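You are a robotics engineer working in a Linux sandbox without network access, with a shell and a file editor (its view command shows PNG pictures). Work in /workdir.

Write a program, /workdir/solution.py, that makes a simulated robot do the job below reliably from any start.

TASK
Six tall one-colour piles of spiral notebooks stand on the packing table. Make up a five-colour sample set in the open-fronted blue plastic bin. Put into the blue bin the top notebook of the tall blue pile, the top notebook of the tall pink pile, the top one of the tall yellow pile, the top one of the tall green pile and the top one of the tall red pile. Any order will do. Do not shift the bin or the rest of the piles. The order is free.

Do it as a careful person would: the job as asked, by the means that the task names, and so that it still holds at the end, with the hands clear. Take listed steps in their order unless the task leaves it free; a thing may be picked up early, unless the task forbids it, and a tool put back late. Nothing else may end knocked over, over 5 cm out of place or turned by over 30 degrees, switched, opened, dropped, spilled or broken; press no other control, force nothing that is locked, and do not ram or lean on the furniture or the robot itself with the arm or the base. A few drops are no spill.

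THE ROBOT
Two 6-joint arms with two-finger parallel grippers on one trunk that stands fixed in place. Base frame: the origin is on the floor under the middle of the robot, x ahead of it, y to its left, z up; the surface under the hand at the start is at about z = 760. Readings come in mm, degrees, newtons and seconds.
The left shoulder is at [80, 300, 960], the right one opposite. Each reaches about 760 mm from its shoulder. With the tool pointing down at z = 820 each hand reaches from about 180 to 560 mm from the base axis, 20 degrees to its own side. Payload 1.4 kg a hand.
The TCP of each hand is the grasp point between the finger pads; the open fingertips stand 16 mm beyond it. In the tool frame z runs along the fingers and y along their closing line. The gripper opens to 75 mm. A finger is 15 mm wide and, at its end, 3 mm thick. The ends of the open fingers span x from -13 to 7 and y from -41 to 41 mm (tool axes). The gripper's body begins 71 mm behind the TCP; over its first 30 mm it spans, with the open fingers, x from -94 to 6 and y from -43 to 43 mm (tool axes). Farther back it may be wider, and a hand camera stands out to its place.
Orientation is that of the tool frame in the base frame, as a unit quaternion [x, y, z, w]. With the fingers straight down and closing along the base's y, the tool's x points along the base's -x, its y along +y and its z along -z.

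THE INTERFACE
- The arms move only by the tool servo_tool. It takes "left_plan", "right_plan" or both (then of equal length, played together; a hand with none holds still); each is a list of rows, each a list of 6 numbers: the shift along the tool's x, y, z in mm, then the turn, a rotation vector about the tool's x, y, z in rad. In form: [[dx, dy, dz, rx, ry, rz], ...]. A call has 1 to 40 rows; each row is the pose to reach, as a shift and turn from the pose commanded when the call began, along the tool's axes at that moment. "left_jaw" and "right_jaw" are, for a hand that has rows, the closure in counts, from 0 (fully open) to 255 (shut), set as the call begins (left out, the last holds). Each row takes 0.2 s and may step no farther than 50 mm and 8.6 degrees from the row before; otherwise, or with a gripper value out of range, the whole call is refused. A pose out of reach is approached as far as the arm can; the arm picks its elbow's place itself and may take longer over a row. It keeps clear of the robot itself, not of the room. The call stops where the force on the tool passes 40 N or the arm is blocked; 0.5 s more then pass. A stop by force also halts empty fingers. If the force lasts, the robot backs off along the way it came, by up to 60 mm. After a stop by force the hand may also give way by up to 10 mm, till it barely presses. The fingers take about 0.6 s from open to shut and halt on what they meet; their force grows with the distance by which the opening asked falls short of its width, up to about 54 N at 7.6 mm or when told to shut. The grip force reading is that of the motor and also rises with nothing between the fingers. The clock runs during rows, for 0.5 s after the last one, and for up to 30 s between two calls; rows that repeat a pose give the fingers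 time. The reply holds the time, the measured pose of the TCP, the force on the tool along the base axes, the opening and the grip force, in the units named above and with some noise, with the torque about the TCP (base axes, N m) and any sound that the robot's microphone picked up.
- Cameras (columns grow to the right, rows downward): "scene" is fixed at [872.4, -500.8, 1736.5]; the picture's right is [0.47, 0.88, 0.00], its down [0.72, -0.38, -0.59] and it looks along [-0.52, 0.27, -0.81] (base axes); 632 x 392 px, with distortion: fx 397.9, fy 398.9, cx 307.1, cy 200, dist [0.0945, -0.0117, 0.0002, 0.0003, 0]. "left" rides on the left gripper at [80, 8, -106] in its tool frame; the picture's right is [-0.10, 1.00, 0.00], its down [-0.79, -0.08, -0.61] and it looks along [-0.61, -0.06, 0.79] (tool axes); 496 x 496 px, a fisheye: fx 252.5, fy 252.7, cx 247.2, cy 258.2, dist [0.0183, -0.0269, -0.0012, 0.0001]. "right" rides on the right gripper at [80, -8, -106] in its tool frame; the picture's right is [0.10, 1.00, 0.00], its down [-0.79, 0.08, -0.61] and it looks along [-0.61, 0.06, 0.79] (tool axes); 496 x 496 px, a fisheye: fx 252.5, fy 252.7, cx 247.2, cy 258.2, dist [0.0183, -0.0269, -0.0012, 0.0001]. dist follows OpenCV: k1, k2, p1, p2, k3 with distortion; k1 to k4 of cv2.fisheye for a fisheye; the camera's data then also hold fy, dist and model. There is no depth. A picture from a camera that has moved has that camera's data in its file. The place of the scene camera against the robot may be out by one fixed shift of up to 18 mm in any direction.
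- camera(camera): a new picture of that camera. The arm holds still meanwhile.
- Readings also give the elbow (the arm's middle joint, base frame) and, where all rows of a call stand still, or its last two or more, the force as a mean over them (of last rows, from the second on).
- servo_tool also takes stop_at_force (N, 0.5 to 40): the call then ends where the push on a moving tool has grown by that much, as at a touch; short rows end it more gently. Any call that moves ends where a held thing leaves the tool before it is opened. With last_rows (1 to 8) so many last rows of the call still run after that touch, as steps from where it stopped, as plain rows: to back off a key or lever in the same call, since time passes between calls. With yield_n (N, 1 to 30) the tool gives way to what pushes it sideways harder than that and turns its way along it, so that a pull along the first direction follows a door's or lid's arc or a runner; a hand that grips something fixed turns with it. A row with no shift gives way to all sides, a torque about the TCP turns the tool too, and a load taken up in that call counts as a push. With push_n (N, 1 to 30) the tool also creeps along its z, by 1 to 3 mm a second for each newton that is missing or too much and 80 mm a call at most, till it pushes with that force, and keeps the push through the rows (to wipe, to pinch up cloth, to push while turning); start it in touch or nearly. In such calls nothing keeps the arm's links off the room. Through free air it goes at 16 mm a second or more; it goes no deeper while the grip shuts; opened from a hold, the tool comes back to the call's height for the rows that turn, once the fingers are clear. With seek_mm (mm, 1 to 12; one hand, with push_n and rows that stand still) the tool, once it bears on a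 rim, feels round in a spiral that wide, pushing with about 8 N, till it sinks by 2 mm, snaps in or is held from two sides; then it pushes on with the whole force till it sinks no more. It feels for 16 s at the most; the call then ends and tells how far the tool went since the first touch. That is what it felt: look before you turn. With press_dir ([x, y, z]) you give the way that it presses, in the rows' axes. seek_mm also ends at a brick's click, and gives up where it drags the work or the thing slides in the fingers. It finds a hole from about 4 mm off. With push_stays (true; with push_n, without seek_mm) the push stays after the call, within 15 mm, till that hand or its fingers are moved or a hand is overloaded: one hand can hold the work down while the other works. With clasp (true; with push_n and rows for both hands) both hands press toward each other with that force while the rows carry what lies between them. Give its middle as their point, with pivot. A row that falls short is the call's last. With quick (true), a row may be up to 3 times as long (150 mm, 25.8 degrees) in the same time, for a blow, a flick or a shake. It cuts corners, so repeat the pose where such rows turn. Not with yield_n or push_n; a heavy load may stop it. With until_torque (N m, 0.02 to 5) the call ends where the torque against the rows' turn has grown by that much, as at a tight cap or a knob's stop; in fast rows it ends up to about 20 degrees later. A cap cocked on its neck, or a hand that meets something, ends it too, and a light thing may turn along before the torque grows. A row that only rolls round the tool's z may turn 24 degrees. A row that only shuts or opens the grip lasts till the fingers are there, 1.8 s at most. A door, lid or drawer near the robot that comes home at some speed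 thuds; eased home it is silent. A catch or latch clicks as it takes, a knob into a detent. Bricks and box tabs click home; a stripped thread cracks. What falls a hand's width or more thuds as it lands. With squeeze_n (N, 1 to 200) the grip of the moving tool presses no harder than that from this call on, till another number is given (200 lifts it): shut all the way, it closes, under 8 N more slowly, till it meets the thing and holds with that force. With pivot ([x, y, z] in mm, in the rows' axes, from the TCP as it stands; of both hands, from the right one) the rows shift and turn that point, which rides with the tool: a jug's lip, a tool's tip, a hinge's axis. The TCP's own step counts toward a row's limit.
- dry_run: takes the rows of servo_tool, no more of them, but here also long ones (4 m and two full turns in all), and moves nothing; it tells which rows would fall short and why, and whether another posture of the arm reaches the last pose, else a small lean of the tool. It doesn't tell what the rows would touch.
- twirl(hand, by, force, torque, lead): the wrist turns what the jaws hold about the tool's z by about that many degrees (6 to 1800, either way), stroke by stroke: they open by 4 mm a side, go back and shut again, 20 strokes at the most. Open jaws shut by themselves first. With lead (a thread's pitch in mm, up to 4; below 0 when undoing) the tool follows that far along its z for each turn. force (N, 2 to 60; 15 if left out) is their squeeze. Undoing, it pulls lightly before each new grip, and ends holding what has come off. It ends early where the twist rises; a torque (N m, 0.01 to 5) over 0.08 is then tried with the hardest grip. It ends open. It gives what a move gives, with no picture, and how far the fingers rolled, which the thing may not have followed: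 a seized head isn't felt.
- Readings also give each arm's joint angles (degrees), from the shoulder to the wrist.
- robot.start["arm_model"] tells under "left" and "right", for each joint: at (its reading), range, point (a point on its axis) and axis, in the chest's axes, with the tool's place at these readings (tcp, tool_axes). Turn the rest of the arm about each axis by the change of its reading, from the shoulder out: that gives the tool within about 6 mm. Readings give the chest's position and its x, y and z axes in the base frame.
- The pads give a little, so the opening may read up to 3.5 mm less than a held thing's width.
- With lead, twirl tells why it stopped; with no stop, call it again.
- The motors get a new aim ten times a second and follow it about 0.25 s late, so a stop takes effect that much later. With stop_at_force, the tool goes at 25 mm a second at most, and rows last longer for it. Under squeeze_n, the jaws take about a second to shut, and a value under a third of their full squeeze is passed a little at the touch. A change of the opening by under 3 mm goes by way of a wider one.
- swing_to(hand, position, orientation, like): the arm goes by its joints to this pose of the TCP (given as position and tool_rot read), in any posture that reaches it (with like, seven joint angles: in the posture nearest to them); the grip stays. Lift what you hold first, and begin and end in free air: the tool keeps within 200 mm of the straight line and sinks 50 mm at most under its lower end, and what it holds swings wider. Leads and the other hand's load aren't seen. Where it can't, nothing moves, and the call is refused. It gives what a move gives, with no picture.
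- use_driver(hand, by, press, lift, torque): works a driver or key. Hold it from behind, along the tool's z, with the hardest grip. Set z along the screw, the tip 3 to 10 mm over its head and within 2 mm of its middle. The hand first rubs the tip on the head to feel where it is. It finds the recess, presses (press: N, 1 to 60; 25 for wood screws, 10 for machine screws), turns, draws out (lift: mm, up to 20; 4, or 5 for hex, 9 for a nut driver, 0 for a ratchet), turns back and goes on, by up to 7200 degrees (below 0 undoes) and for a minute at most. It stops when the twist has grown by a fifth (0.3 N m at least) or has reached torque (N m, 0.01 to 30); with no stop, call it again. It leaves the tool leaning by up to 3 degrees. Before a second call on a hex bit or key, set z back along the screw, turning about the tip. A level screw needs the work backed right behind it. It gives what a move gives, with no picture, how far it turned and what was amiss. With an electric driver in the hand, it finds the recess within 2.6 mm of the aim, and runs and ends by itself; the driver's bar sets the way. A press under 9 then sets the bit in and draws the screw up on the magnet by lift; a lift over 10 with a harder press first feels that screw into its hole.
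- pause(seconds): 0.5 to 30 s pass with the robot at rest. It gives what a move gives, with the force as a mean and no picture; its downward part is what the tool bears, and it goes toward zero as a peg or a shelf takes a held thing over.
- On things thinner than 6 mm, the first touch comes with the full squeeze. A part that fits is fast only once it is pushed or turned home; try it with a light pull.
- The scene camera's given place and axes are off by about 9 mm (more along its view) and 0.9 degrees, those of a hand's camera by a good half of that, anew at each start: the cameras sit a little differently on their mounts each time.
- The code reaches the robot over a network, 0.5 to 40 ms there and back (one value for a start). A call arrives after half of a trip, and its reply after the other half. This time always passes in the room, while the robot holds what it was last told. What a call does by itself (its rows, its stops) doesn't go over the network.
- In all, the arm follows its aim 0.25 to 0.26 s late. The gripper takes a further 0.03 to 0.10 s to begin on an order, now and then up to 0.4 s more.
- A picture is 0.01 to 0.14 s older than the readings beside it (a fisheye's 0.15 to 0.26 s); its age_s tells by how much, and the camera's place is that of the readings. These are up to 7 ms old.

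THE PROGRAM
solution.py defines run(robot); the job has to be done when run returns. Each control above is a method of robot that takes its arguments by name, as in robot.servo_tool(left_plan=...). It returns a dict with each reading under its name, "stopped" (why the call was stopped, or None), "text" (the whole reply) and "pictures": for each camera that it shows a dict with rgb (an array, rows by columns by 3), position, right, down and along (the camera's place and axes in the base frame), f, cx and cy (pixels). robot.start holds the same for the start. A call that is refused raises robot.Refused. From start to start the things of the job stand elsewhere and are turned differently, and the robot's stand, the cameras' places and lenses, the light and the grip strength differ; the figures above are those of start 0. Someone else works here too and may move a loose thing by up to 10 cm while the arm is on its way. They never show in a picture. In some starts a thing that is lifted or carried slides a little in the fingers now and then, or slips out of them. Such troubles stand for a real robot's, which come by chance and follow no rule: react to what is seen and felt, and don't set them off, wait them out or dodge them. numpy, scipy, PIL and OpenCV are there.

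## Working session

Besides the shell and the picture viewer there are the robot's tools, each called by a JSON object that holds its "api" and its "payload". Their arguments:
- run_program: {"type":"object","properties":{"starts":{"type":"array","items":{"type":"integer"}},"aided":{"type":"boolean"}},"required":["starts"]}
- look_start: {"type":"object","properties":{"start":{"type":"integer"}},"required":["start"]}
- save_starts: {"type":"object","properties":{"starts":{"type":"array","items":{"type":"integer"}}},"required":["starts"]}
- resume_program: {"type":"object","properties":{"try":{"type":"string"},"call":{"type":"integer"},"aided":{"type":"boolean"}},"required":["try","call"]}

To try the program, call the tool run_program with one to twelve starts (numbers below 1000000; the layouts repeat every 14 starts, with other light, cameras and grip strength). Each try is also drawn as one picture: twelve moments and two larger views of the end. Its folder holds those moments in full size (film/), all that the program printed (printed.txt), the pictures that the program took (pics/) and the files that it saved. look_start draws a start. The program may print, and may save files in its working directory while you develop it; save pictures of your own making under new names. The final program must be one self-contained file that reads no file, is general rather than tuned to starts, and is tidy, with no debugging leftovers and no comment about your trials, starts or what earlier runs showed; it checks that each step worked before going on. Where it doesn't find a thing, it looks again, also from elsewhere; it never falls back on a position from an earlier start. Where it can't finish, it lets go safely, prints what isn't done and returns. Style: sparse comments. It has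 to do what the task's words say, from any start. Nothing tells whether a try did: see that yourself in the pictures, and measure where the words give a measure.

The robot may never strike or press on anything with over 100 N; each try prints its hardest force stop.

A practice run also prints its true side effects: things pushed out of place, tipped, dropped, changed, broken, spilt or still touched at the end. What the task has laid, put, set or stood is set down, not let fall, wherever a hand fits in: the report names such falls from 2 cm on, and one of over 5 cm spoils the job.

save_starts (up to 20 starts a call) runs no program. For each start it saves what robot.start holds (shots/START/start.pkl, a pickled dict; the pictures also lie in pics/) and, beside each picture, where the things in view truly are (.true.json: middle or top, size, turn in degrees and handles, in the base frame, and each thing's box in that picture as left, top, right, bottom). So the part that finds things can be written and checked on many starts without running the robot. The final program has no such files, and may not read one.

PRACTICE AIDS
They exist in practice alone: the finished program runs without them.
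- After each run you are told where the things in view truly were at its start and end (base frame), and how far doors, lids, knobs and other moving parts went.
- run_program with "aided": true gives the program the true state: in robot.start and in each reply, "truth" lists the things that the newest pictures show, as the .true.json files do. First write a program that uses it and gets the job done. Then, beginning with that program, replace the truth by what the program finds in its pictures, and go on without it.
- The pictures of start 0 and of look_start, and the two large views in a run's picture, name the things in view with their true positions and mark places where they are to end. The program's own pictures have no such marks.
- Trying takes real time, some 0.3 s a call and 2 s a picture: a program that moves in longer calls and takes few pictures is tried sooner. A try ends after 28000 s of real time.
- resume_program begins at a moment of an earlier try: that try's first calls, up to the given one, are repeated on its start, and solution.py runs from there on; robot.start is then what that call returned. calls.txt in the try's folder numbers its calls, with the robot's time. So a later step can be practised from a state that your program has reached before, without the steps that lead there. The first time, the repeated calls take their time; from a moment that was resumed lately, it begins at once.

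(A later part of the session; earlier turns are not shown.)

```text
truly, at the start (base frame, mm): spiral notebook middle [417.0, -523.0, 906.0], turned 45.0 degrees; parts bin middle [425.0, 8.0, 822.0], turned -159.0 degrees; spiral notebook middle [494.0, -454.0, 906.0], turned 45.0 degrees; spiral notebook middle [570.0, -370.0, 896.0], turned 45.0 degrees; spiral notebook middle [736.0, -210.0, 924.0], turned 45.0 degrees; spiral notebook middle [654.0, -284.0, 916.0], turned 45.0 degrees; far ear of the mailer box flap middle [158.0, -581.0, 826.0], turned to 0.0 degrees (shut 95.0, open 0.0); mailer box flap middle [238.0, -655.0, 826.0], turned to 0.1 degrees (shut 100.0, open 0.0); wrapped exercise book pack middle [187.0, -727.0, 854.0], turned -113.0 degrees; exercise book middle [163.0, -739.0, 832.0], turned -115.0 degrees; notebook cover middle [420.0, -520.0, 910.0], turned to -0.0 degrees (shut 0.0, open 185.0); near ear of the mailer box flap middle [325.0, -719.0, 826.0], turned to 0.0 degrees (shut 95.0, open 0.0); mailer box lid middle [138.0, -776.0, 826.0], turned to -0.0 degrees (shut 0.0, open 170.0); spiral notebook middle [432.0, -547.0, 895.0], turned 55.0 degrees; stiff spiral notebook middle [435.0, -545.0, 878.0], turned 55.0 degrees; notebook cover middle [434.0, -543.0, 900.0], turned to -0.0 degrees (shut 0.0, open 185.0)
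truly, at the end (base frame, mm): parts bin middle [425.0, 8.0, 822.0], turned -159.0 degrees; spiral notebook middle [406.0, 38.0, 807.0], turned 17.0 degrees; spiral notebook middle [394.0, 43.0, 797.0], turned 15.0 degrees; notebook cover middle [434.0, -543.0, 900.0], turned to -0.0 degrees (shut 0.0, open 185.0); spiral notebook middle [431.0, -547.0, 896.0], turned 55.0 degrees; notebook cover middle [441.0, -537.0, 891.0], turned to -0.0 degrees (shut 0.0, open 185.0); spiral notebook middle [443.0, -533.0, 887.0], turned -123.0 degrees; stiff spiral notebook middle [434.0, -545.0, 878.0], turned 55.0 degrees; stiff spiral notebook middle [446.0, -532.0, 870.0], turned -124.0 degrees; spiral notebook middle [513.0, -469.0, 896.0], turned 50.0 degrees; notebook cover middle [516.0, -465.0, 900.0], turned to -0.0 degrees (shut 0.0, open 185.0); stiff spiral notebook middle [438.0, -545.0, 861.0], turned 55.0 degrees; notebook cover middle [518.0, -459.0, 891.0], turned to -0.0 degrees (shut 0.0, open 185.0); stiff spiral notebook middle [449.0, -532.0, 852.0], turned -125.0 degrees; stiff spiral notebook middle [514.0, -468.0, 878.0], turned 51.0 degrees; spiral notebook middle [521.0, -455.0, 888.0], turned -130.0 degrees
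truly, parts that move: far ear of the mailer box flap turns from 95 (shut) to 0 (open) degrees: 0 at the start, 0 to 0 on the way, 0 at the end; mailer box flap turns from 100 (shut) to 0 (open) degrees: 0.1 at the start, 0.1 to 0.1 on the way, 0.1 at the end; notebook cover turns from 0 (shut) to 185 (open) degrees: -0 at the start, -0 to -0 on the way, -0 at the end; near ear of the mailer box flap turns from 95 (shut) to 0 (open) degrees: 0 at the start, 0 to 0 on the way, 0 at the end; mailer box lid turns from 0 (shut) to 170 (open) degrees: -0 at the start, -0 to -0 on the way, -0 at the end; notebook cover turns from 0 (shut) to 185 (open) degrees: -0 at the start, -0 to -0 on the way, -0 at the end; notebook cover turns from 0 (shut) to 185 (open) degrees: -0 at the start, -0 to -0 on the way, -0 at the end; notebook cover turns from 0 (shut) to 185 (open) degrees: -0 at the start, -0 to -0 on the way, -0 at the end
red: the right arm does not get where it should
All five notebooks lie in the bin.

start 169: the program ran to its end; ended at 261 s after 134 calls; force stops 0; side effects: none; picture: runs/026_start169/film.png
truly, at the start (base frame, mm): spiral notebook middle [715.0, -175.0, 906.0], turned 90.0 degrees; parts bin middle [321.0, -118.0, 822.0], turned 180.0 degrees; spiral notebook middle [720.0, -72.0, 906.0], turned 90.0 degrees; spiral notebook middle [715.0, 42.0, 896.0], turned 90.0 degrees; spiral notebook middle [719.0, 272.0, 924.0], turned 90.0 degrees; spiral notebook middle [714.0, 162.0, 916.0], turned 90.0 degrees; far ear of the mailer box flap middle [572.0, -399.0, 826.0], turned to 0.0 degrees (shut 95.0, open 0.0); mailer box flap middle [681.0, -395.0, 826.0], turned to 0.1 degrees (shut 100.0, open 0.0);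 notebook cover middle [719.0, 276.0, 928.0], turned to -0.0 degrees (shut 0.0, open 185.0); notebook cover middle [715.0, -170.0, 910.0], turned to -0.0 degrees (shut 0.0, open 185.0); notebook cover middle [714.0, 167.0, 919.0], turned to -0.0 degrees (shut 0.0, open 185.0); stiff spiral notebook middle [744.0, 286.0, 870.0], turned -92.0 degrees; stiff spiral notebook middle [743.0, 270.0, 896.0], turned 88.0 degrees; spiral notebook middle [744.0, 286.0, 905.0], turned -94.0 degrees; spiral notebook middle [743.0, 269.0, 913.0], turned 86.0 degrees; stiff spiral notebook middle [744.0, 286.0, 852.0], turned -92.0 degrees
truly, at the end (base frame, mm): parts bin middle [321.0, -118.0, 822.0], turned 179.0 degrees; spiral notebook middle [299.0, -74.0, 791.0], turned 175.0 degrees; spiral notebook middle [319.0, -170.0, 804.0], turned -1.0 degrees; spiral notebook middle [315.0, -165.0, 794.0], turned 10.0 degrees; far ear of the mailer box flap middle [572.0, -399.0, 826.0], turned to 0.0 degrees (shut 95.0, open 0.0); notebook cover middle [324.0, -172.0, 807.0], turned to -0.0 degrees (shut 0.0, open 185.0); notebook cover middle [320.0, -166.0, 798.0], turned to -0.0 degrees (shut 0.0, open 185.0); binding coil middle [689.0, 558.0, 886.0], turned -176.0 degrees; wrapped exercise book pack middle [696.0, -482.0, 854.0], turned -68.0 degrees; exercise book middle [688.0, -507.0, 832.0], turned -70.0 degrees; mailer box flap middle [681.0, -395.0, 826.0], turned to 0.1 degrees (shut 100.0, open 0.0); ream of copy paper middle [699.0, 567.0, 842.0], turned 93.0 degrees; mailer box lid middle [696.0, -551.0, 826.0], turned to -0.0 degrees (shut 0.0, open 170.0); copy paper box middle [699.0, 567.0, 844.0], turned 93.0 degrees; notebook cover middle [771.0, 403.0,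 944.0], turned to -0.0 degrees (shut 0.0, open 185.0); spiral notebook middle [771.0, 398.0, 940.0], turned 84.0 degrees
truly, parts that move: far ear of the mailer box flap turns from 95 (shut) to 0 (open) degrees: 0 at the start, 0 to 0 on the way, 0 at the end; mailer box flap turns from 100 (shut) to 0 (open) degrees: 0.1 at the start, 0.1 to 0.1 on the way, 0.1 at the end; notebook cover turns from 0 (shut) to 185 (open) degrees: -0 at the start, -0 to -0 on the way, -0 at the end; notebook cover turns from 0 (shut) to 185 (open) degrees: -0 at the start, -0 to -0 on the way, -0 at the end; notebook cover turns from 0 (shut) to 185 (open) degrees: -0 at the start, -0 to -0 on the way, -0 at the end; notebook cover turns from 0 (shut) to 185 (open) degrees: -0 at the start, -0 to -0 on the way, -0 at the end; notebook cover turns from 0 (shut) to 185 (open) degrees: -0 at the start, -0 to -0 on the way, -0 at the end; notebook cover turns from 0 (shut) to 185 (open) degrees: -0 at the start, -0 to -0 on the way, -0 at the end
All five notebooks lie in the bin.

start 170: the program ran to its end; ended at 270 s after 140 calls; force stops 0; side effects: none; picture: runs/026_start170/film.png
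truly, at the start (base frame, mm): spiral notebook middle [417.0, -594.0, 906.0], turned 45.0 degrees; parts bin middle [492.0, -18.0, 822.0], turned -145.0 degrees; spiral notebook middle [494.0, -525.0, 906.0], turned 45.0 degrees; spiral notebook middle [570.0, -441.0, 896.0], turned 45.0 degrees; spiral notebook middle [736.0, -281.0, 924.0], turned 45.0 degrees; spiral notebook middle [654.0, -355.0, 916.0], turned 45.0 degrees; far ear of the mailer box flap middle [158.0, -652.0, 826.0], turned to 0.0 degrees (shut 95.0, open 0.0); mailer box flap middle [238.0, -725.0, 826.0], turned to 0.1 degrees (shut 100.0, open 0.0); wrapped exercise book pack middle [187.0, -798.0, 854.0], turned -113.0 degrees; exercise book middle [163.0, -810.0, 832.0], turned -115.0 degrees; near ear of the mailer box flap middle [325.0, -790.0, 826.0], turned to 0.0 degrees (shut 95.0, open 0.0); mailer box lid middle [138.0, -847.0, 826.0], turned to -0.0 degrees (shut 0.0, open 170.0); mailer box middle [140.0, -844.0, 792.0], turned 50.0 degrees; notebook cover middle [420.0, -591.0, 910.0], turned to -0.0 degrees (shut 0.0, open 185.0); spiral notebook middle [432.0, -618.0, 895.0], turned 55.0 degrees; stiff spiral notebook middle [435.0, -616.0, 878.0], turned 55.0 degrees
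truly, at the end (base frame, mm): parts bin middle [492.0, -18.0, 822.0], turned -145.0 degrees; spiral notebook middle [530.0, -37.0, 790.0], turned 43.0 degrees; spiral notebook middle [541.0, -41.0, 810.0], turned 34.0 degrees; spiral notebook middle [526.0, -38.0, 801.0], turned 48.0 degrees; notebook cover middle [434.0, -614.0, 900.0], turned to -0.0 degrees (shut 0.0, open 185.0); notebook cover middle [441.0, -608.0, 891.0], turned to -0.0 degrees (shut 0.0, open 185.0); spiral notebook middle [431.0, -618.0, 896.0], turned 55.0 degrees; spiral notebook middle [443.0, -604.0, 887.0], turned -123.0 degrees; notebook cover middle [516.0, -536.0, 900.0], turned to -0.0 degrees (shut 0.0, open 185.0); spiral notebook middle [513.0, -539.0, 896.0], turned 50.0 degrees; stiff spiral notebook middle [435.0, -616.0, 878.0], turned 55.0 degrees; notebook cover middle [518.0, -529.0, 891.0], turned to -0.0 degrees (shut 0.0, open 185.0); stiff spiral notebook middle [446.0, -603.0, 870.0], turned -124.0 degrees; spiral notebook middle [521.0, -526.0, 888.0], turned -130.0 degrees; stiff spiral notebook middle [514.0, -539.0, 878.0], turned 51.0 degrees; stiff spiral notebook middle [438.0, -616.0, 861.0], turned 55.0 degrees
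truly, parts that move: far ear of the mailer box flap turns from 95 (shut) to 0 (open) degrees: 0 at the start, 0 to 0 on the way, 0 at the end; mailer box flap turns from 100 (shut) to 0 (open) degrees: 0.1 at the start, 0.1 to 0.1 on the way, 0.1 at the end; near ear of the mailer box flap turns from 95 (shut) to 0 (open) degrees: 0 at the start, 0 to 0 on the way, 0 at the end; mailer box lid turns from 0 (shut) to 170 (open) degrees: -0 at the start, -0 to -0 on the way, -0 at the end; notebook cover turns from 0 (shut) to 185 (open) degrees: -0 at the start, -0 to -0 on the way, -0 at the end; notebook cover turns from 0 (shut) to 185 (open) degrees: -0 at the start, -0 to -0 on the way, -0 at the end; notebook cover turns from 0 (shut) to 185 (open) degrees: -0 at the start, -0 to -0 on the way, -0 at the end; notebook cover turns from 0 (shut) to 185 (open) degrees: -0 at the start, -0 to -0 on the way, -0 at the end
All five notebooks lie in the bin.
```

```bash
cd /workdir/runs; ls 026_start159 026_start159/film | tr '\n' ' '; ls 026_start159/pics | grep png | tr '\n' ' '; head -32 026_start159/calls.txt | tr '\n' ';'; cat 026_start159/printed.txt
```

```text
026_start159: calls.txt film film.png pics printed.txt solution.py  026_start159/film: 00_0s.png 01_11s.png 02_34s.png 03_51s.png 04_69s.png 05_90s.png 06_116s.png 07_138s.png 08_162s.png 09_193s.png 10_233s.png 11_265s.png 000_left.png 000_right.png 000_scene.png 007_scene.png 010_left.png 013_left.png 016_left.png 020_left.png 022_left.png 033_left.png 035_left.png 037_left.png 040_left.png 042_left.png 046_left.png 048_left.png 061_left.png 063_left.png 065_left.png 068_left.png 070_left.png 072_left.png 075_left.png 082_left.png 085_left.png 095_left.png 097_left.png 100_left.png 102_left.png 104_left.png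 112_left.png 114_left.png 124_left.png 126_left.png 128_left.png 131_left.png 133_left.png 141_left.png 143_left.png 146_left.png 150_left.png 154_right.png 157_right.png 159_right.png 161_right.png 167_left.png 169_left.png 171_left.png 174_left.png 1 2.7 s servo_tool;2 5.7 s servo_tool;3 7.8 s servo_tool;4 10.8 s servo_tool;5 10.8 s camera;6 21.9 s servo_tool;7 21.9 s camera;8 28.1 s servo_tool;9 28.2 s camera;10 30.9 s servo_tool;11 31.8 s servo_tool;12 31.9 s camera;13 33.8 s servo_tool;14 34.7 s servo_tool;15 34.8 s camera;16 37.2 s servo_tool;17 37.2 s camera;18 39.2 s servo_tool;19 40.2 s servo_tool;20 42.1 s servo_tool;21 44.3 s servo_tool;22 47.4 s servo_tool;23 49.1 s servo_tool;24 50.9 s servo_tool;25 50.9 s camera;26 52.7 s servo_tool;27 52.8 s camera;28 54.7 s servo_tool;29 54.8 s camera;30 59.1 s servo_tool;31 59.2 s camera;32 61.6 s servo_tool;blue: the left arm stopped in row 12 (left hand): the held thing left the tool; the commanded pose is now the measured one
blue: the notebook does not show in the bin
pink: the left arm stopped in row 10 (left hand): the held thing left the tool; the commanded pose is now the measured one
pink: the notebook does not show in the bin
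red: the notebook has left the fingers
red: the notebook is no longer on its pile
blue: the notebook is no longer on its pile
pink: the notebook is no longer on its pile
Not seen in the bin: blue, pink, red
```

View /workdir/runs/026_start159/film.png

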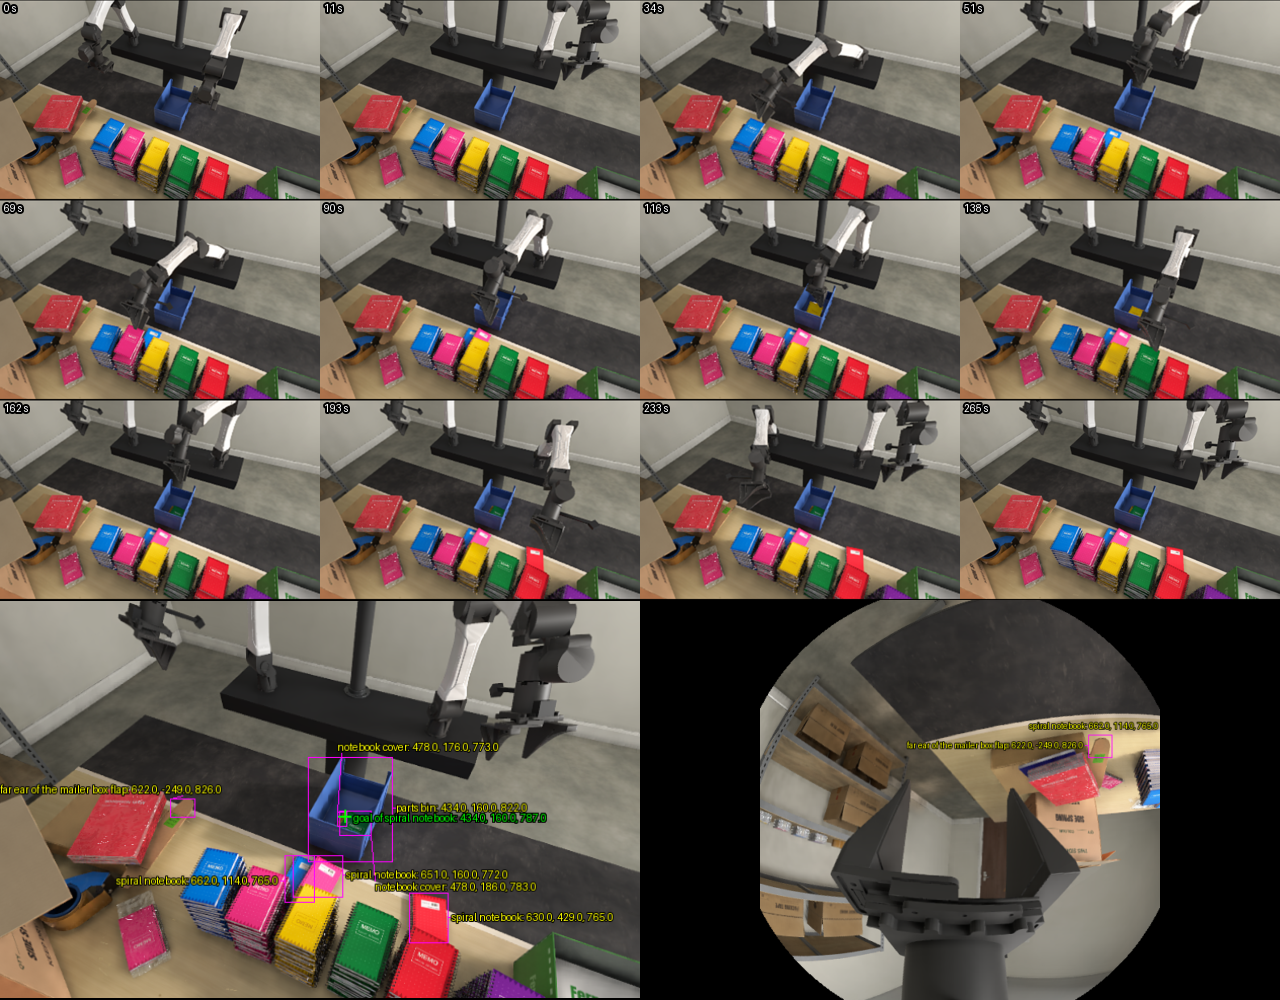

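```bash
cd /workdir; ls; ls runs | tail -30; wc -l solution.py dev/*.py | tail -20; cmp solution.py dev/final2.py && echo same
```

```text
dev
pics
runs
shots
solution.py
start0
tmp
020_start153
020_start154
020_start155
020_start156
021_start145
021_start147
021_start148
021_start155
022_start155
023_start147
023_start148
023_start155
024_start1
024_start6
024_start7
025_start1
025_start6
025_start7
026_start157
026_start159
026_start160
026_start161
026_start162
026_start163
026_start164
026_start166
026_start167
026_start168
026_start169
026_start170
    12 dev/t82.py
    10 dev/t83.py
    18 dev/t84.py
     9 dev/t85.py
    16 dev/t86.py
    19 dev/t87.py
    25 dev/t88.py
     8 dev/t89.py
    13 dev/t9.py
     9 dev/t90.py
    15 dev/t91.py
    16 dev/t92.py
    11 dev/t93.py
    13 dev/t94.py
    13 dev/t95.py
    11 dev/t96.py
    14 dev/t97.py
    15 dev/t98.py
    28 dev/util.py
 11259 total
same
```

```bash
cd /workdir/dev; cat plan.py; cat arm.py
```

```text
PINCH_DEPTH, FINGER_TRAVEL, LAYER = 15.5, 33.5, 10.0
NEAR_EDGE, FAR_END = np.array([-62.5, 0.0, -THICK]), np.array([62.5, 0.0, -THICK / 2])
BOOK_BALLS = np.array([(x, y, -4, 5) for x in (-58, -20, 20, 58) for y in (-37, 0, 37)], float)
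CHEST = (np.eye(4), np.array([-150.0, -420, 0]), np.array([175.0, 420, 885]))
TABLES = (np.eye(4), np.array([0.0, -1500, 0]), np.array([1500.0, 1500, 825]))

# side: 1 with the camera away from the spiral; pitch: fingers against the cover; skew: fingers within its plane.
Grasp = namedtuple("Grasp", "side pitch skew")
# way: 1 with the foot toward the back wall; swerve: off the bin's axis; face: 1 with the cover up; slant: on a corner.
Lean = namedtuple("Lean", "way swerve pitch face slant")
Pick = namedtuple("Pick", "above before edge under shut lifted away")
Place = namedtuple("Place", "hover low down deepest loose lay out lying")


def hand_balls(opening):
    y = opening / 2
    finger = [(4, y + 2, 13, 3), (-10, y + 2, 13, 3), (1, y + 4, -5, 5), (-25, y + 4, -5, 5), (-1, y + 8, -25, 8),
              (-44, y + 8, -25, 8), (-1, y + 13, -42, 8), (-66, y + 13, -42, 8)]
    finger = np.array(finger + [(x, y + 21, z, 6) for x in (-88, -44, 1) for z in (-56, -68)])
    body = [(x, v, z, 8) for x in (-86, -44, -2) for v in (-37, 37) for z in (-79, -97)]
    behind = [(-44, 0, -115, 37), (-44, 0, -166, 42), (80, 0, -106, 26), (48, 0, -122, 15), (15, 0, -135, 15)]
    return np.vstack([finger, finger * [1, -1, 1, 1], body, behind])


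OPEN_HAND, SHUT_HAND = hand_balls(75), hand_balls(THICK)


def carried(T, balls):
    return np.column_stack([apply(T, balls[:, :3]), balls[:, 3]])


def loaded_hand(grip):
    return np.vstack([SHUT_HAND, carried(inv(grip), BOOK_BALLS)])


def clearance(balls, boxes):
    """The least distance in mm from any ball (x, y, z, radius) to any box."""
    least = np.inf
    for frame, low, high in boxes:
        p = apply(inv(frame), balls[:, :3])
        d = np.maximum(low - p, p - high)
        least = min(least, (np.linalg.norm(np.maximum(d, 0), axis=1) + np.minimum(d.max(1), 0) - balls[:, 3]).min())
    return least


def room(kin, tools, balls, boxes):
    """The clearance of the hand and wrist over these tool poses."""
    every = []
    for T in tools:
        _, elbow, pitch, wrist, across, _ = kin.frames(kin.inverse(T))
        joints = [pitch, 0.75 * pitch + 0.25 * elbow, wrist - 35 * across, wrist - 70 * across]
        every += [carried(T, balls), np.column_stack([joints, [42, 38, 38, 38]])]
    return clearance(np.vstack(every), boxes)


def bin_block(bin_, spare):
    return bin_, np.array([-118 - spare, -75 - spare, -50]), np.array([118 + spare, 75 + spare, BIN_TALL])


def bin_sides(bin_):
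    spans = [((-118, 69.5, -50), (150, 130, BIN_TALL)), ((-118, -130, -50), (150, -69.5, BIN_TALL)),
             ((111, -75, -50), (170, 75, BIN_TALL)), ((99, -75, 105), (170, 75, BIN_TALL)),
             ((-135, -75, -50), (-110, 75, BIN_LIP))]
    return [(bin_, np.array(low), np.array(high)) for low, high in spans]


def pile_boxes(books):
    """Keep-out boxes for the piles and for whatever stands beyond the ends of their row."""
    books = [levelled(T) for T in books]
    if not books:
        return [(np.eye(4), np.array([0.0, -1500, 0]), np.array([1500.0, 1500, 940]))]
    boxes = [(T, np.array([-62.5, -45, -300]), np.array([100, 55, 2])) for T in books]
    order = sorted(books, key=lambda T: apply(inv(books[0]), T[:3, 3])[1])
    for T, s in ((order[0], -1), (order[-1], 1)):
        for near, beside, top in ((-55, 75, 30), (-165, 185, 30)):
            ends = sorted([s * beside, s * 600])
            boxes.append((T, np.array([near, ends[0], -300]), np.array([200, ends[1], top])))
    return boxes


def hold(grasp):
    """The tool in the frame of the notebook that it holds."""
    R = turn(UP, grasp.skew) @ np.array([grasp.side * LEFT, grasp.side * UP, AHEAD]).T
    lead = max(R[0] @ corner for corner in ((6, 0, 16), (-10, 0, 16)))
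    at_edge = np.array([-62.5, 4 + 20 * grasp.side, -THICK / 2])
    return pose(R, at_edge + R[:, 2] * (PINCH_DEPTH - lead) / R[0, 2])


def swivelled(grip, deg):
    """The grip after the notebook has turned between the pads."""
    return grip @ spin(LEFT, -deg, (-2.0, 0.0, 8.0))


def pick_poses(book, grasp):
    """The lower finger goes under the overhang, tips the notebook up about its far edge and pinches it."""
    tipped, grip = spin(LEFT, grasp.pitch, NEAR_EDGE), hold(grasp)
    under = shift(0, 0, -8) @ tipped @ shift(0, 0, FINGER_TRAVEL) @ grip
    raised = np.radians(grasp.pitch + 4)
    shut = shift(LENGTH * (1 - np.cos(raised)), 0, LENGTH * np.sin(raised)) @ tipped @ grip
    return Pick(*[book @ T for T in (shift(-50, 0, 85) @ under, shift(-38, 0, 0) @ under, shift(-20, 0, 0) @ under,
                                     under, shut, shift(-8, 0, 22) @ shut, shift(-60, 0, 55) @ shut)])


def pick_cost(kin, book, grasp, boxes):
    poses = pick_poses(book, grasp)
    reach = min(kin.margin(T) for T in poses)
    if reach < 3:
        return np.inf
    space = min(room(kin, [poses.above, poses.before], OPEN_HAND, boxes),
                room(kin, [poses.under], OPEN_HAND[OPEN_HAND[:, 2] < -20], boxes))
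    return np.inf if space < 0 else 0.5 * max(0, 12 - reach) + 0.4 * max(0, 15 - space)


def place_poses(kin, bin_, stack, grip, lean, boxes):
    """Stands the notebook on its far end in the bin, then lets its near end down on the lower finger.

    `stack` holds the notebooks that lie there, in the bin's frame. Gives the poses and a cost.
    """
    flip = spin(AHEAD, 0 if lean.face > 0 else 180)
    ends = [lean.way * T[0, 3] + 62.5 for T in stack]
    ahead = min([90 - 0.7 * abs(lean.swerve)] + [end - 12 for end in ends[-1:] if end > 70])
    level, lowest = (BIN_FLOOR + LAYER * sum(end + doubt > ahead for end in ends) for doubt in (10, -10))
    lying = shift(lean.way * (ahead - 62.5), 0, level) @ spin(UP, (0 if lean.way > 0 else 180) + lean.swerve)
    foot = bin_ @ lying @ shift(62.5, 0, 0)
    slanted = flip @ shift(*-FAR_END) @ shift(-0.55 * abs(lean.slant)) @ spin(UP, lean.slant) @ grip

    def leaning(pitch, height):
        return foot @ shift(0, 0, height + 4) @ spin(LEFT, pitch) @ slanted

    def centring(T, limit):
        return bin_[:3, 1] * np.clip(-apply(inv(bin_) @ T, [-44, 0, -61])[1], -limit, limit)

    aside = centring(leaning(lean.pitch, 0), 12 * max(0, 1 - abs(lean.swerve) / 15))
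    down, low = shift(*aside) @ leaning(lean.pitch, 0), shift(*aside / 2) @ leaning(lean.pitch, 35)
    deepest = shift(*bin_[:3, 2] * (lowest - level - 6)) @ down
    reach = min(kin.margin(down), kin.margin(low))
    if reach < 3:
        return None, np.inf
    hovers = [shift(*-15 * foot[:3, 0]) @ leaning(lean.pitch - flatter, BIN_TALL - level + 22)
              for flatter in (0, 8, 16, 24, 32)]
    hover = max(hovers, key=lambda T: min(kin.margin(T), 12))
    entry = [between(hover, low, share) for share in (0, 0.25, 0.5, 0.75, 1)] + [down]
    reach = min(reach, *[kin.margin(T) for T in entry[:4]])
    if reach < 3:
        return None, np.inf
    axis, _, normal = (foot @ spin(LEFT, lean.pitch))[:3, :3].T
    loose = shift(*8 * axis + centring(down, 8)) @ down
    boxes = boxes + bin_sides(bin_)
    space = min(room(kin, entry, loaded_hand(grip), boxes),
                room(kin, [loose], OPEN_HAND, boxes) - 3)
    if space < 4:
        return None, np.inf

    def near_end(pitch):
        return (foot @ spin(LEFT, pitch))[:3, 0] * -LENGTH

    lay, out, drop = [], [shift(*-38 * axis) @ loose], near_end(lean.pitch - 15)[2]
    for pitch in np.arange(lean.pitch - 20, 7, -5):
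        end = near_end(pitch)
        overlap = np.clip((end[2] - 14) / -axis[2], 8, 22)
        T = shift(*end - near_end(lean.pitch) + FINGER_TRAVEL * normal + (overlap - PINCH_DEPTH) * axis) @ down
        T = shift(*centring(T, 14)) @ T
        free = shift(*-(overlap + 14) * axis) @ T
        risen = shift(0, 0, max(10, bin_[2, 3] + BIN_TALL + 15 - free[2, 3])) @ free
        if min(kin.margin(P) for P in (T, free, risen)) < 2 or room(kin, [T, free, risen], OPEN_HAND, boxes) < 13:
            break
        lay, out, drop = lay + [T], [free, risen], end[2]
    cost = 0.5 * max(0, 12 - reach) + 0.6 * max(0, 14 - space) + 0.06 * drop + 0.1 * (level - lowest)
    lying = shift(*aside @ bin_[:3, :3]) @ lying @ shift(0, 0, 6) @ flip @ shift(0, 0, 4)
    return Place(hover, low, down, deepest, loose, lay, out + [hover], lying), cost


GRASPS = sorted(((side < 0) + 0.2 * abs(pitch - 25) + 0.15 * abs(skew) + 0.003 * skew ** 2, Grasp(side, pitch, skew))
                for side, pitch, skew in product((1, -1), (15, 20, 25, 30, 35), (0, 10, -10, 20, -20, 30, -30)))
LEANS = [(0.15 * abs(lean.swerve) + 0.06 * abs(lean.pitch - 58) + 3 * (lean.face < 0) + 0.35 * abs(lean.slant), lean)
         for lean in map(Lean._make, product((1, -1), (0, 8, -8, 16, -16, 24, -24), (42, 50, 58, 66, 74), (1, -1),
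                                             (0, 12, -12)))]


def best_place(kin, bin_, stack, grip, boxes, limit=np.inf, favoured=None):
    best = None, None, limit
    for base, lean in sorted((base - 1.5 * (lean == favoured), lean) for base, lean in LEANS):
        if base >= best[2]:
            break
        poses, cost = place_poses(kin, bin_, stack, grip, lean, boxes)
        if base + cost < best[2]:
            best = lean, poses, base + cost
    return best


def route(kin, start, goal, balls, boxes):
    """A path through joint space, arched as much as it takes to stay clear."""
    needed = min(25, room(kin, [kin.forward(start), kin.forward(goal)], balls, boxes) - 2)
    for arch in (0, 5, 10, 16, 24, 32):
        def joints(share):
            q = start + (goal - start) * share + np.sin(np.pi * share) * np.array([0, -arch, 0, 0, 0, 0])
            return np.clip(q, kin.LOW, kin.HIGH)

        path = [kin.forward(joints(share)) for share in np.linspace(0, 1, 25)]
        if room(kin, path, balls, boxes) >= needed:
            steps = np.array([gap(A, B) for A, B in zip(path, path[1:])]).max(0)
            rows = int(np.ceil(1.5 * 24 * max(steps[0] / 40, steps[1] / 7))) + 1
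            t = np.arange(1, rows + 1) / rows
            return [joints(share) for share in t * t * (3 - 2 * t)]
    return None


class Setback(Exception):
    """A step did not work out."""


class Arm:
    """Follows the commanded joints (`aim`) and the measured ones (`joints`); soft joints keep the two apart."""

    def __init__(self, robot, side):
        self.robot, self.side = robot, side
        self.motors, self.kin = Kinematics(side), Kinematics(side)
        self.read(robot.start)
        self.aim, self.sag = self.joints, np.zeros(6)
        self.camera = HandCamera(robot.start["pictures"][side], self.now)
        self.camera.view(robot.start["pictures"][side], self.now, self.opening)
        self.sightings, self.way_out = [], []
        self.pinched, self.swivel, self.way_in = None, 0, None

    @property
    def now(self):
        return self.kin.forward(self.joints)

    @property
    def load(self):
        return None if self.pinched is None else swivelled(self.pinched, self.swivel)

    @property
    def lag(self):
        return self.aim - self.joints

    @property
    def friction(self):
        """Degrees by which each joint trails its aim while it turns, on top of its sag."""
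        reach = np.linalg.norm((self.now[:3, 3] - self.kin.foot)[:2])
        return np.array([0.17, 0.2 + 0.001 * reach, 0.3, 0.25, 0.15, 0.2])

    @property
    def rest(self):
        return self.kin.forward(np.array([30 if self.side == "left" else -30, -5, 95, 60, 0, 0]))

    def lookout(self, yaw):
        return self.kin.forward(np.array([yaw if self.side == "left" else -yaw, 0, 82, 82, 0, 0]))

    def read(self, reply):
        self.joints = self.motors.inverse(reading(reply, self.side))
        self.opening = reply[self.side + "_finger_gap"]

    def play(self, path, jaw=None):
        for first in range(0, len(path), 40):
            part = np.clip(path[first:first + 40], Kinematics.LOW + 0.5, Kinematics.HIGH - 0.5)
            start, before = inv(self.motors.forward(self.aim)), self.joints
            last_step = part[-1] - np.vstack([self.aim, part])[-3:][0]
            rows = [six(start @ self.motors.forward(q)).tolist() for q in part]
            order = {self.side + "_plan": rows} | ({} if jaw is None else {self.side + "_jaw": jaw})
            try:
                reply = self.robot.servo_tool(**order)
            except self.robot.Refused as refusal:
                raise Setback(f"the {self.side} arm refused a move: {refusal}") from None
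            self.read(reply)
            self.aim = self.joints if reply["stopped"] else part[-1]
            turned = self.joints - before
            self.sag = np.where((np.abs(turned) > 0.3) & (turned * last_step > 0),
                                self.lag - self.friction * np.sign(turned),
                                np.clip(self.sag, self.lag - self.friction, self.lag + self.friction))
            if reply["stopped"]:
                raise Setback(f"the {self.side} arm {reply['stopped']}")
            if self.load is not None and jaw is None and not self.holds():
                self.pinched = None
                raise Setback("the notebook has left the fingers")

    def grip(self, jaw, rows=4):
        self.play([self.aim] * rows, jaw)

    def holds(self):
        return 5 < self.opening < 12

    def glide(self, *goals, step=20.0, lag=None, jaw=None):
        """Straight lines through the goals, with the aim ahead of each joint by as much as it will trail."""
        lag = self.lag if lag is None else lag
        q, friction, path = self.aim - lag, self.friction, []
        for start, goal in zip((self.kin.forward(q),) + goals, goals):
            far, angle = gap(start, goal)
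            rows = int(max(far / step, angle / 5)) + 1
            for row in range(1, rows + 1):
                change = self.kin.inverse(between(start, goal, row / rows)) - q
                lag = lag + (self.sag + friction * np.sign(change) - lag) * (1 - np.exp(-np.abs(change) / 0.2))
                q = q + change
                path.append(q + lag)
        self.play(path + path[-1:], jaw)

    def settle(self, goal, within, step=20.0, tries=4):
        for _ in range(tries):
            if max(gap(self.now, goal)) < within:
                return
            self.glide(goal, step=step)
            if gap(self.now, goal)[0] > 14:
                break
        if gap(self.now, goal)[0] > within + 5:
            raise Setback(f"the {self.side} arm does not get where it should")

    def travel(self, goal, boxes):
        self.withdraw()
        balls = OPEN_HAND if self.load is None else loaded_hand(self.load)
        for rise in (0, 30, 40):
            if rise:
                self.glide(shift(0, 0, rise) @ self.now)
            path = route(self.kin, self.joints, self.kin.inverse(goal), balls, boxes)
            if path is not None:
                return self.play(np.array(path + path[-1:]) + self.lag)
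        raise Setback(f"the {self.side} arm has no clear way")

    def withdraw(self):
        """Leaves a tight spot by the way laid out for that, and opens a hand that holds nothing."""
        way, self.way_out = self.way_out, []
        if not self.holds():
            self.pinched = None
        if way:
            self.glide(*way, step=15)
        if self.load is None and self.opening < 70:
            self.grip(0)

    def look(self):
        picture = self.robot.camera(camera=self.side)["pictures"][self.side]
        self.joints = self.motors.inverse(View(picture).T @ inv(self.camera.given))
        return self.camera.view(picture, self.now, self.opening)

    def swivel_in(self, view):
        """The held notebook's swivel; it counts as unchanged unless another one fits the picture clearly better."""
        angles = np.arange(-24, 45)
        change = np.abs(angles - self.swivel)
        scores = edge_on_scores(view, [self.now @ inv(swivelled(self.pinched, deg)) for deg in angles])
        best = np.argmax(scores + 2.0 * (change < 5) + 1.3 * (change > 11))
        note("grip", angles[best], angles[scores.argmax()], float(scores.max() - scores[change < 5].max()))
        return self.swivel if change[best] < 5 else angles[best]

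    def learn(self, seen, expected, spread):
        """Refits the joints' bias to things seen where they are roughly known; gives `seen` under the new bias."""
        relative = inv(self.now) @ seen
        self.sightings.append((self.joints, relative, expected, spread))

        def misses(bias):
            each = [offset(known, self.motors.forward(q + bias) @ T) / s for q, T, known, s in self.sightings]
            return np.concatenate(each + [bias / 3])

        self.kin.bias = least_squares(misses, self.kin.bias, bounds=(-8, 8), loss="soft_l1").x
        return self.now @ relative
```

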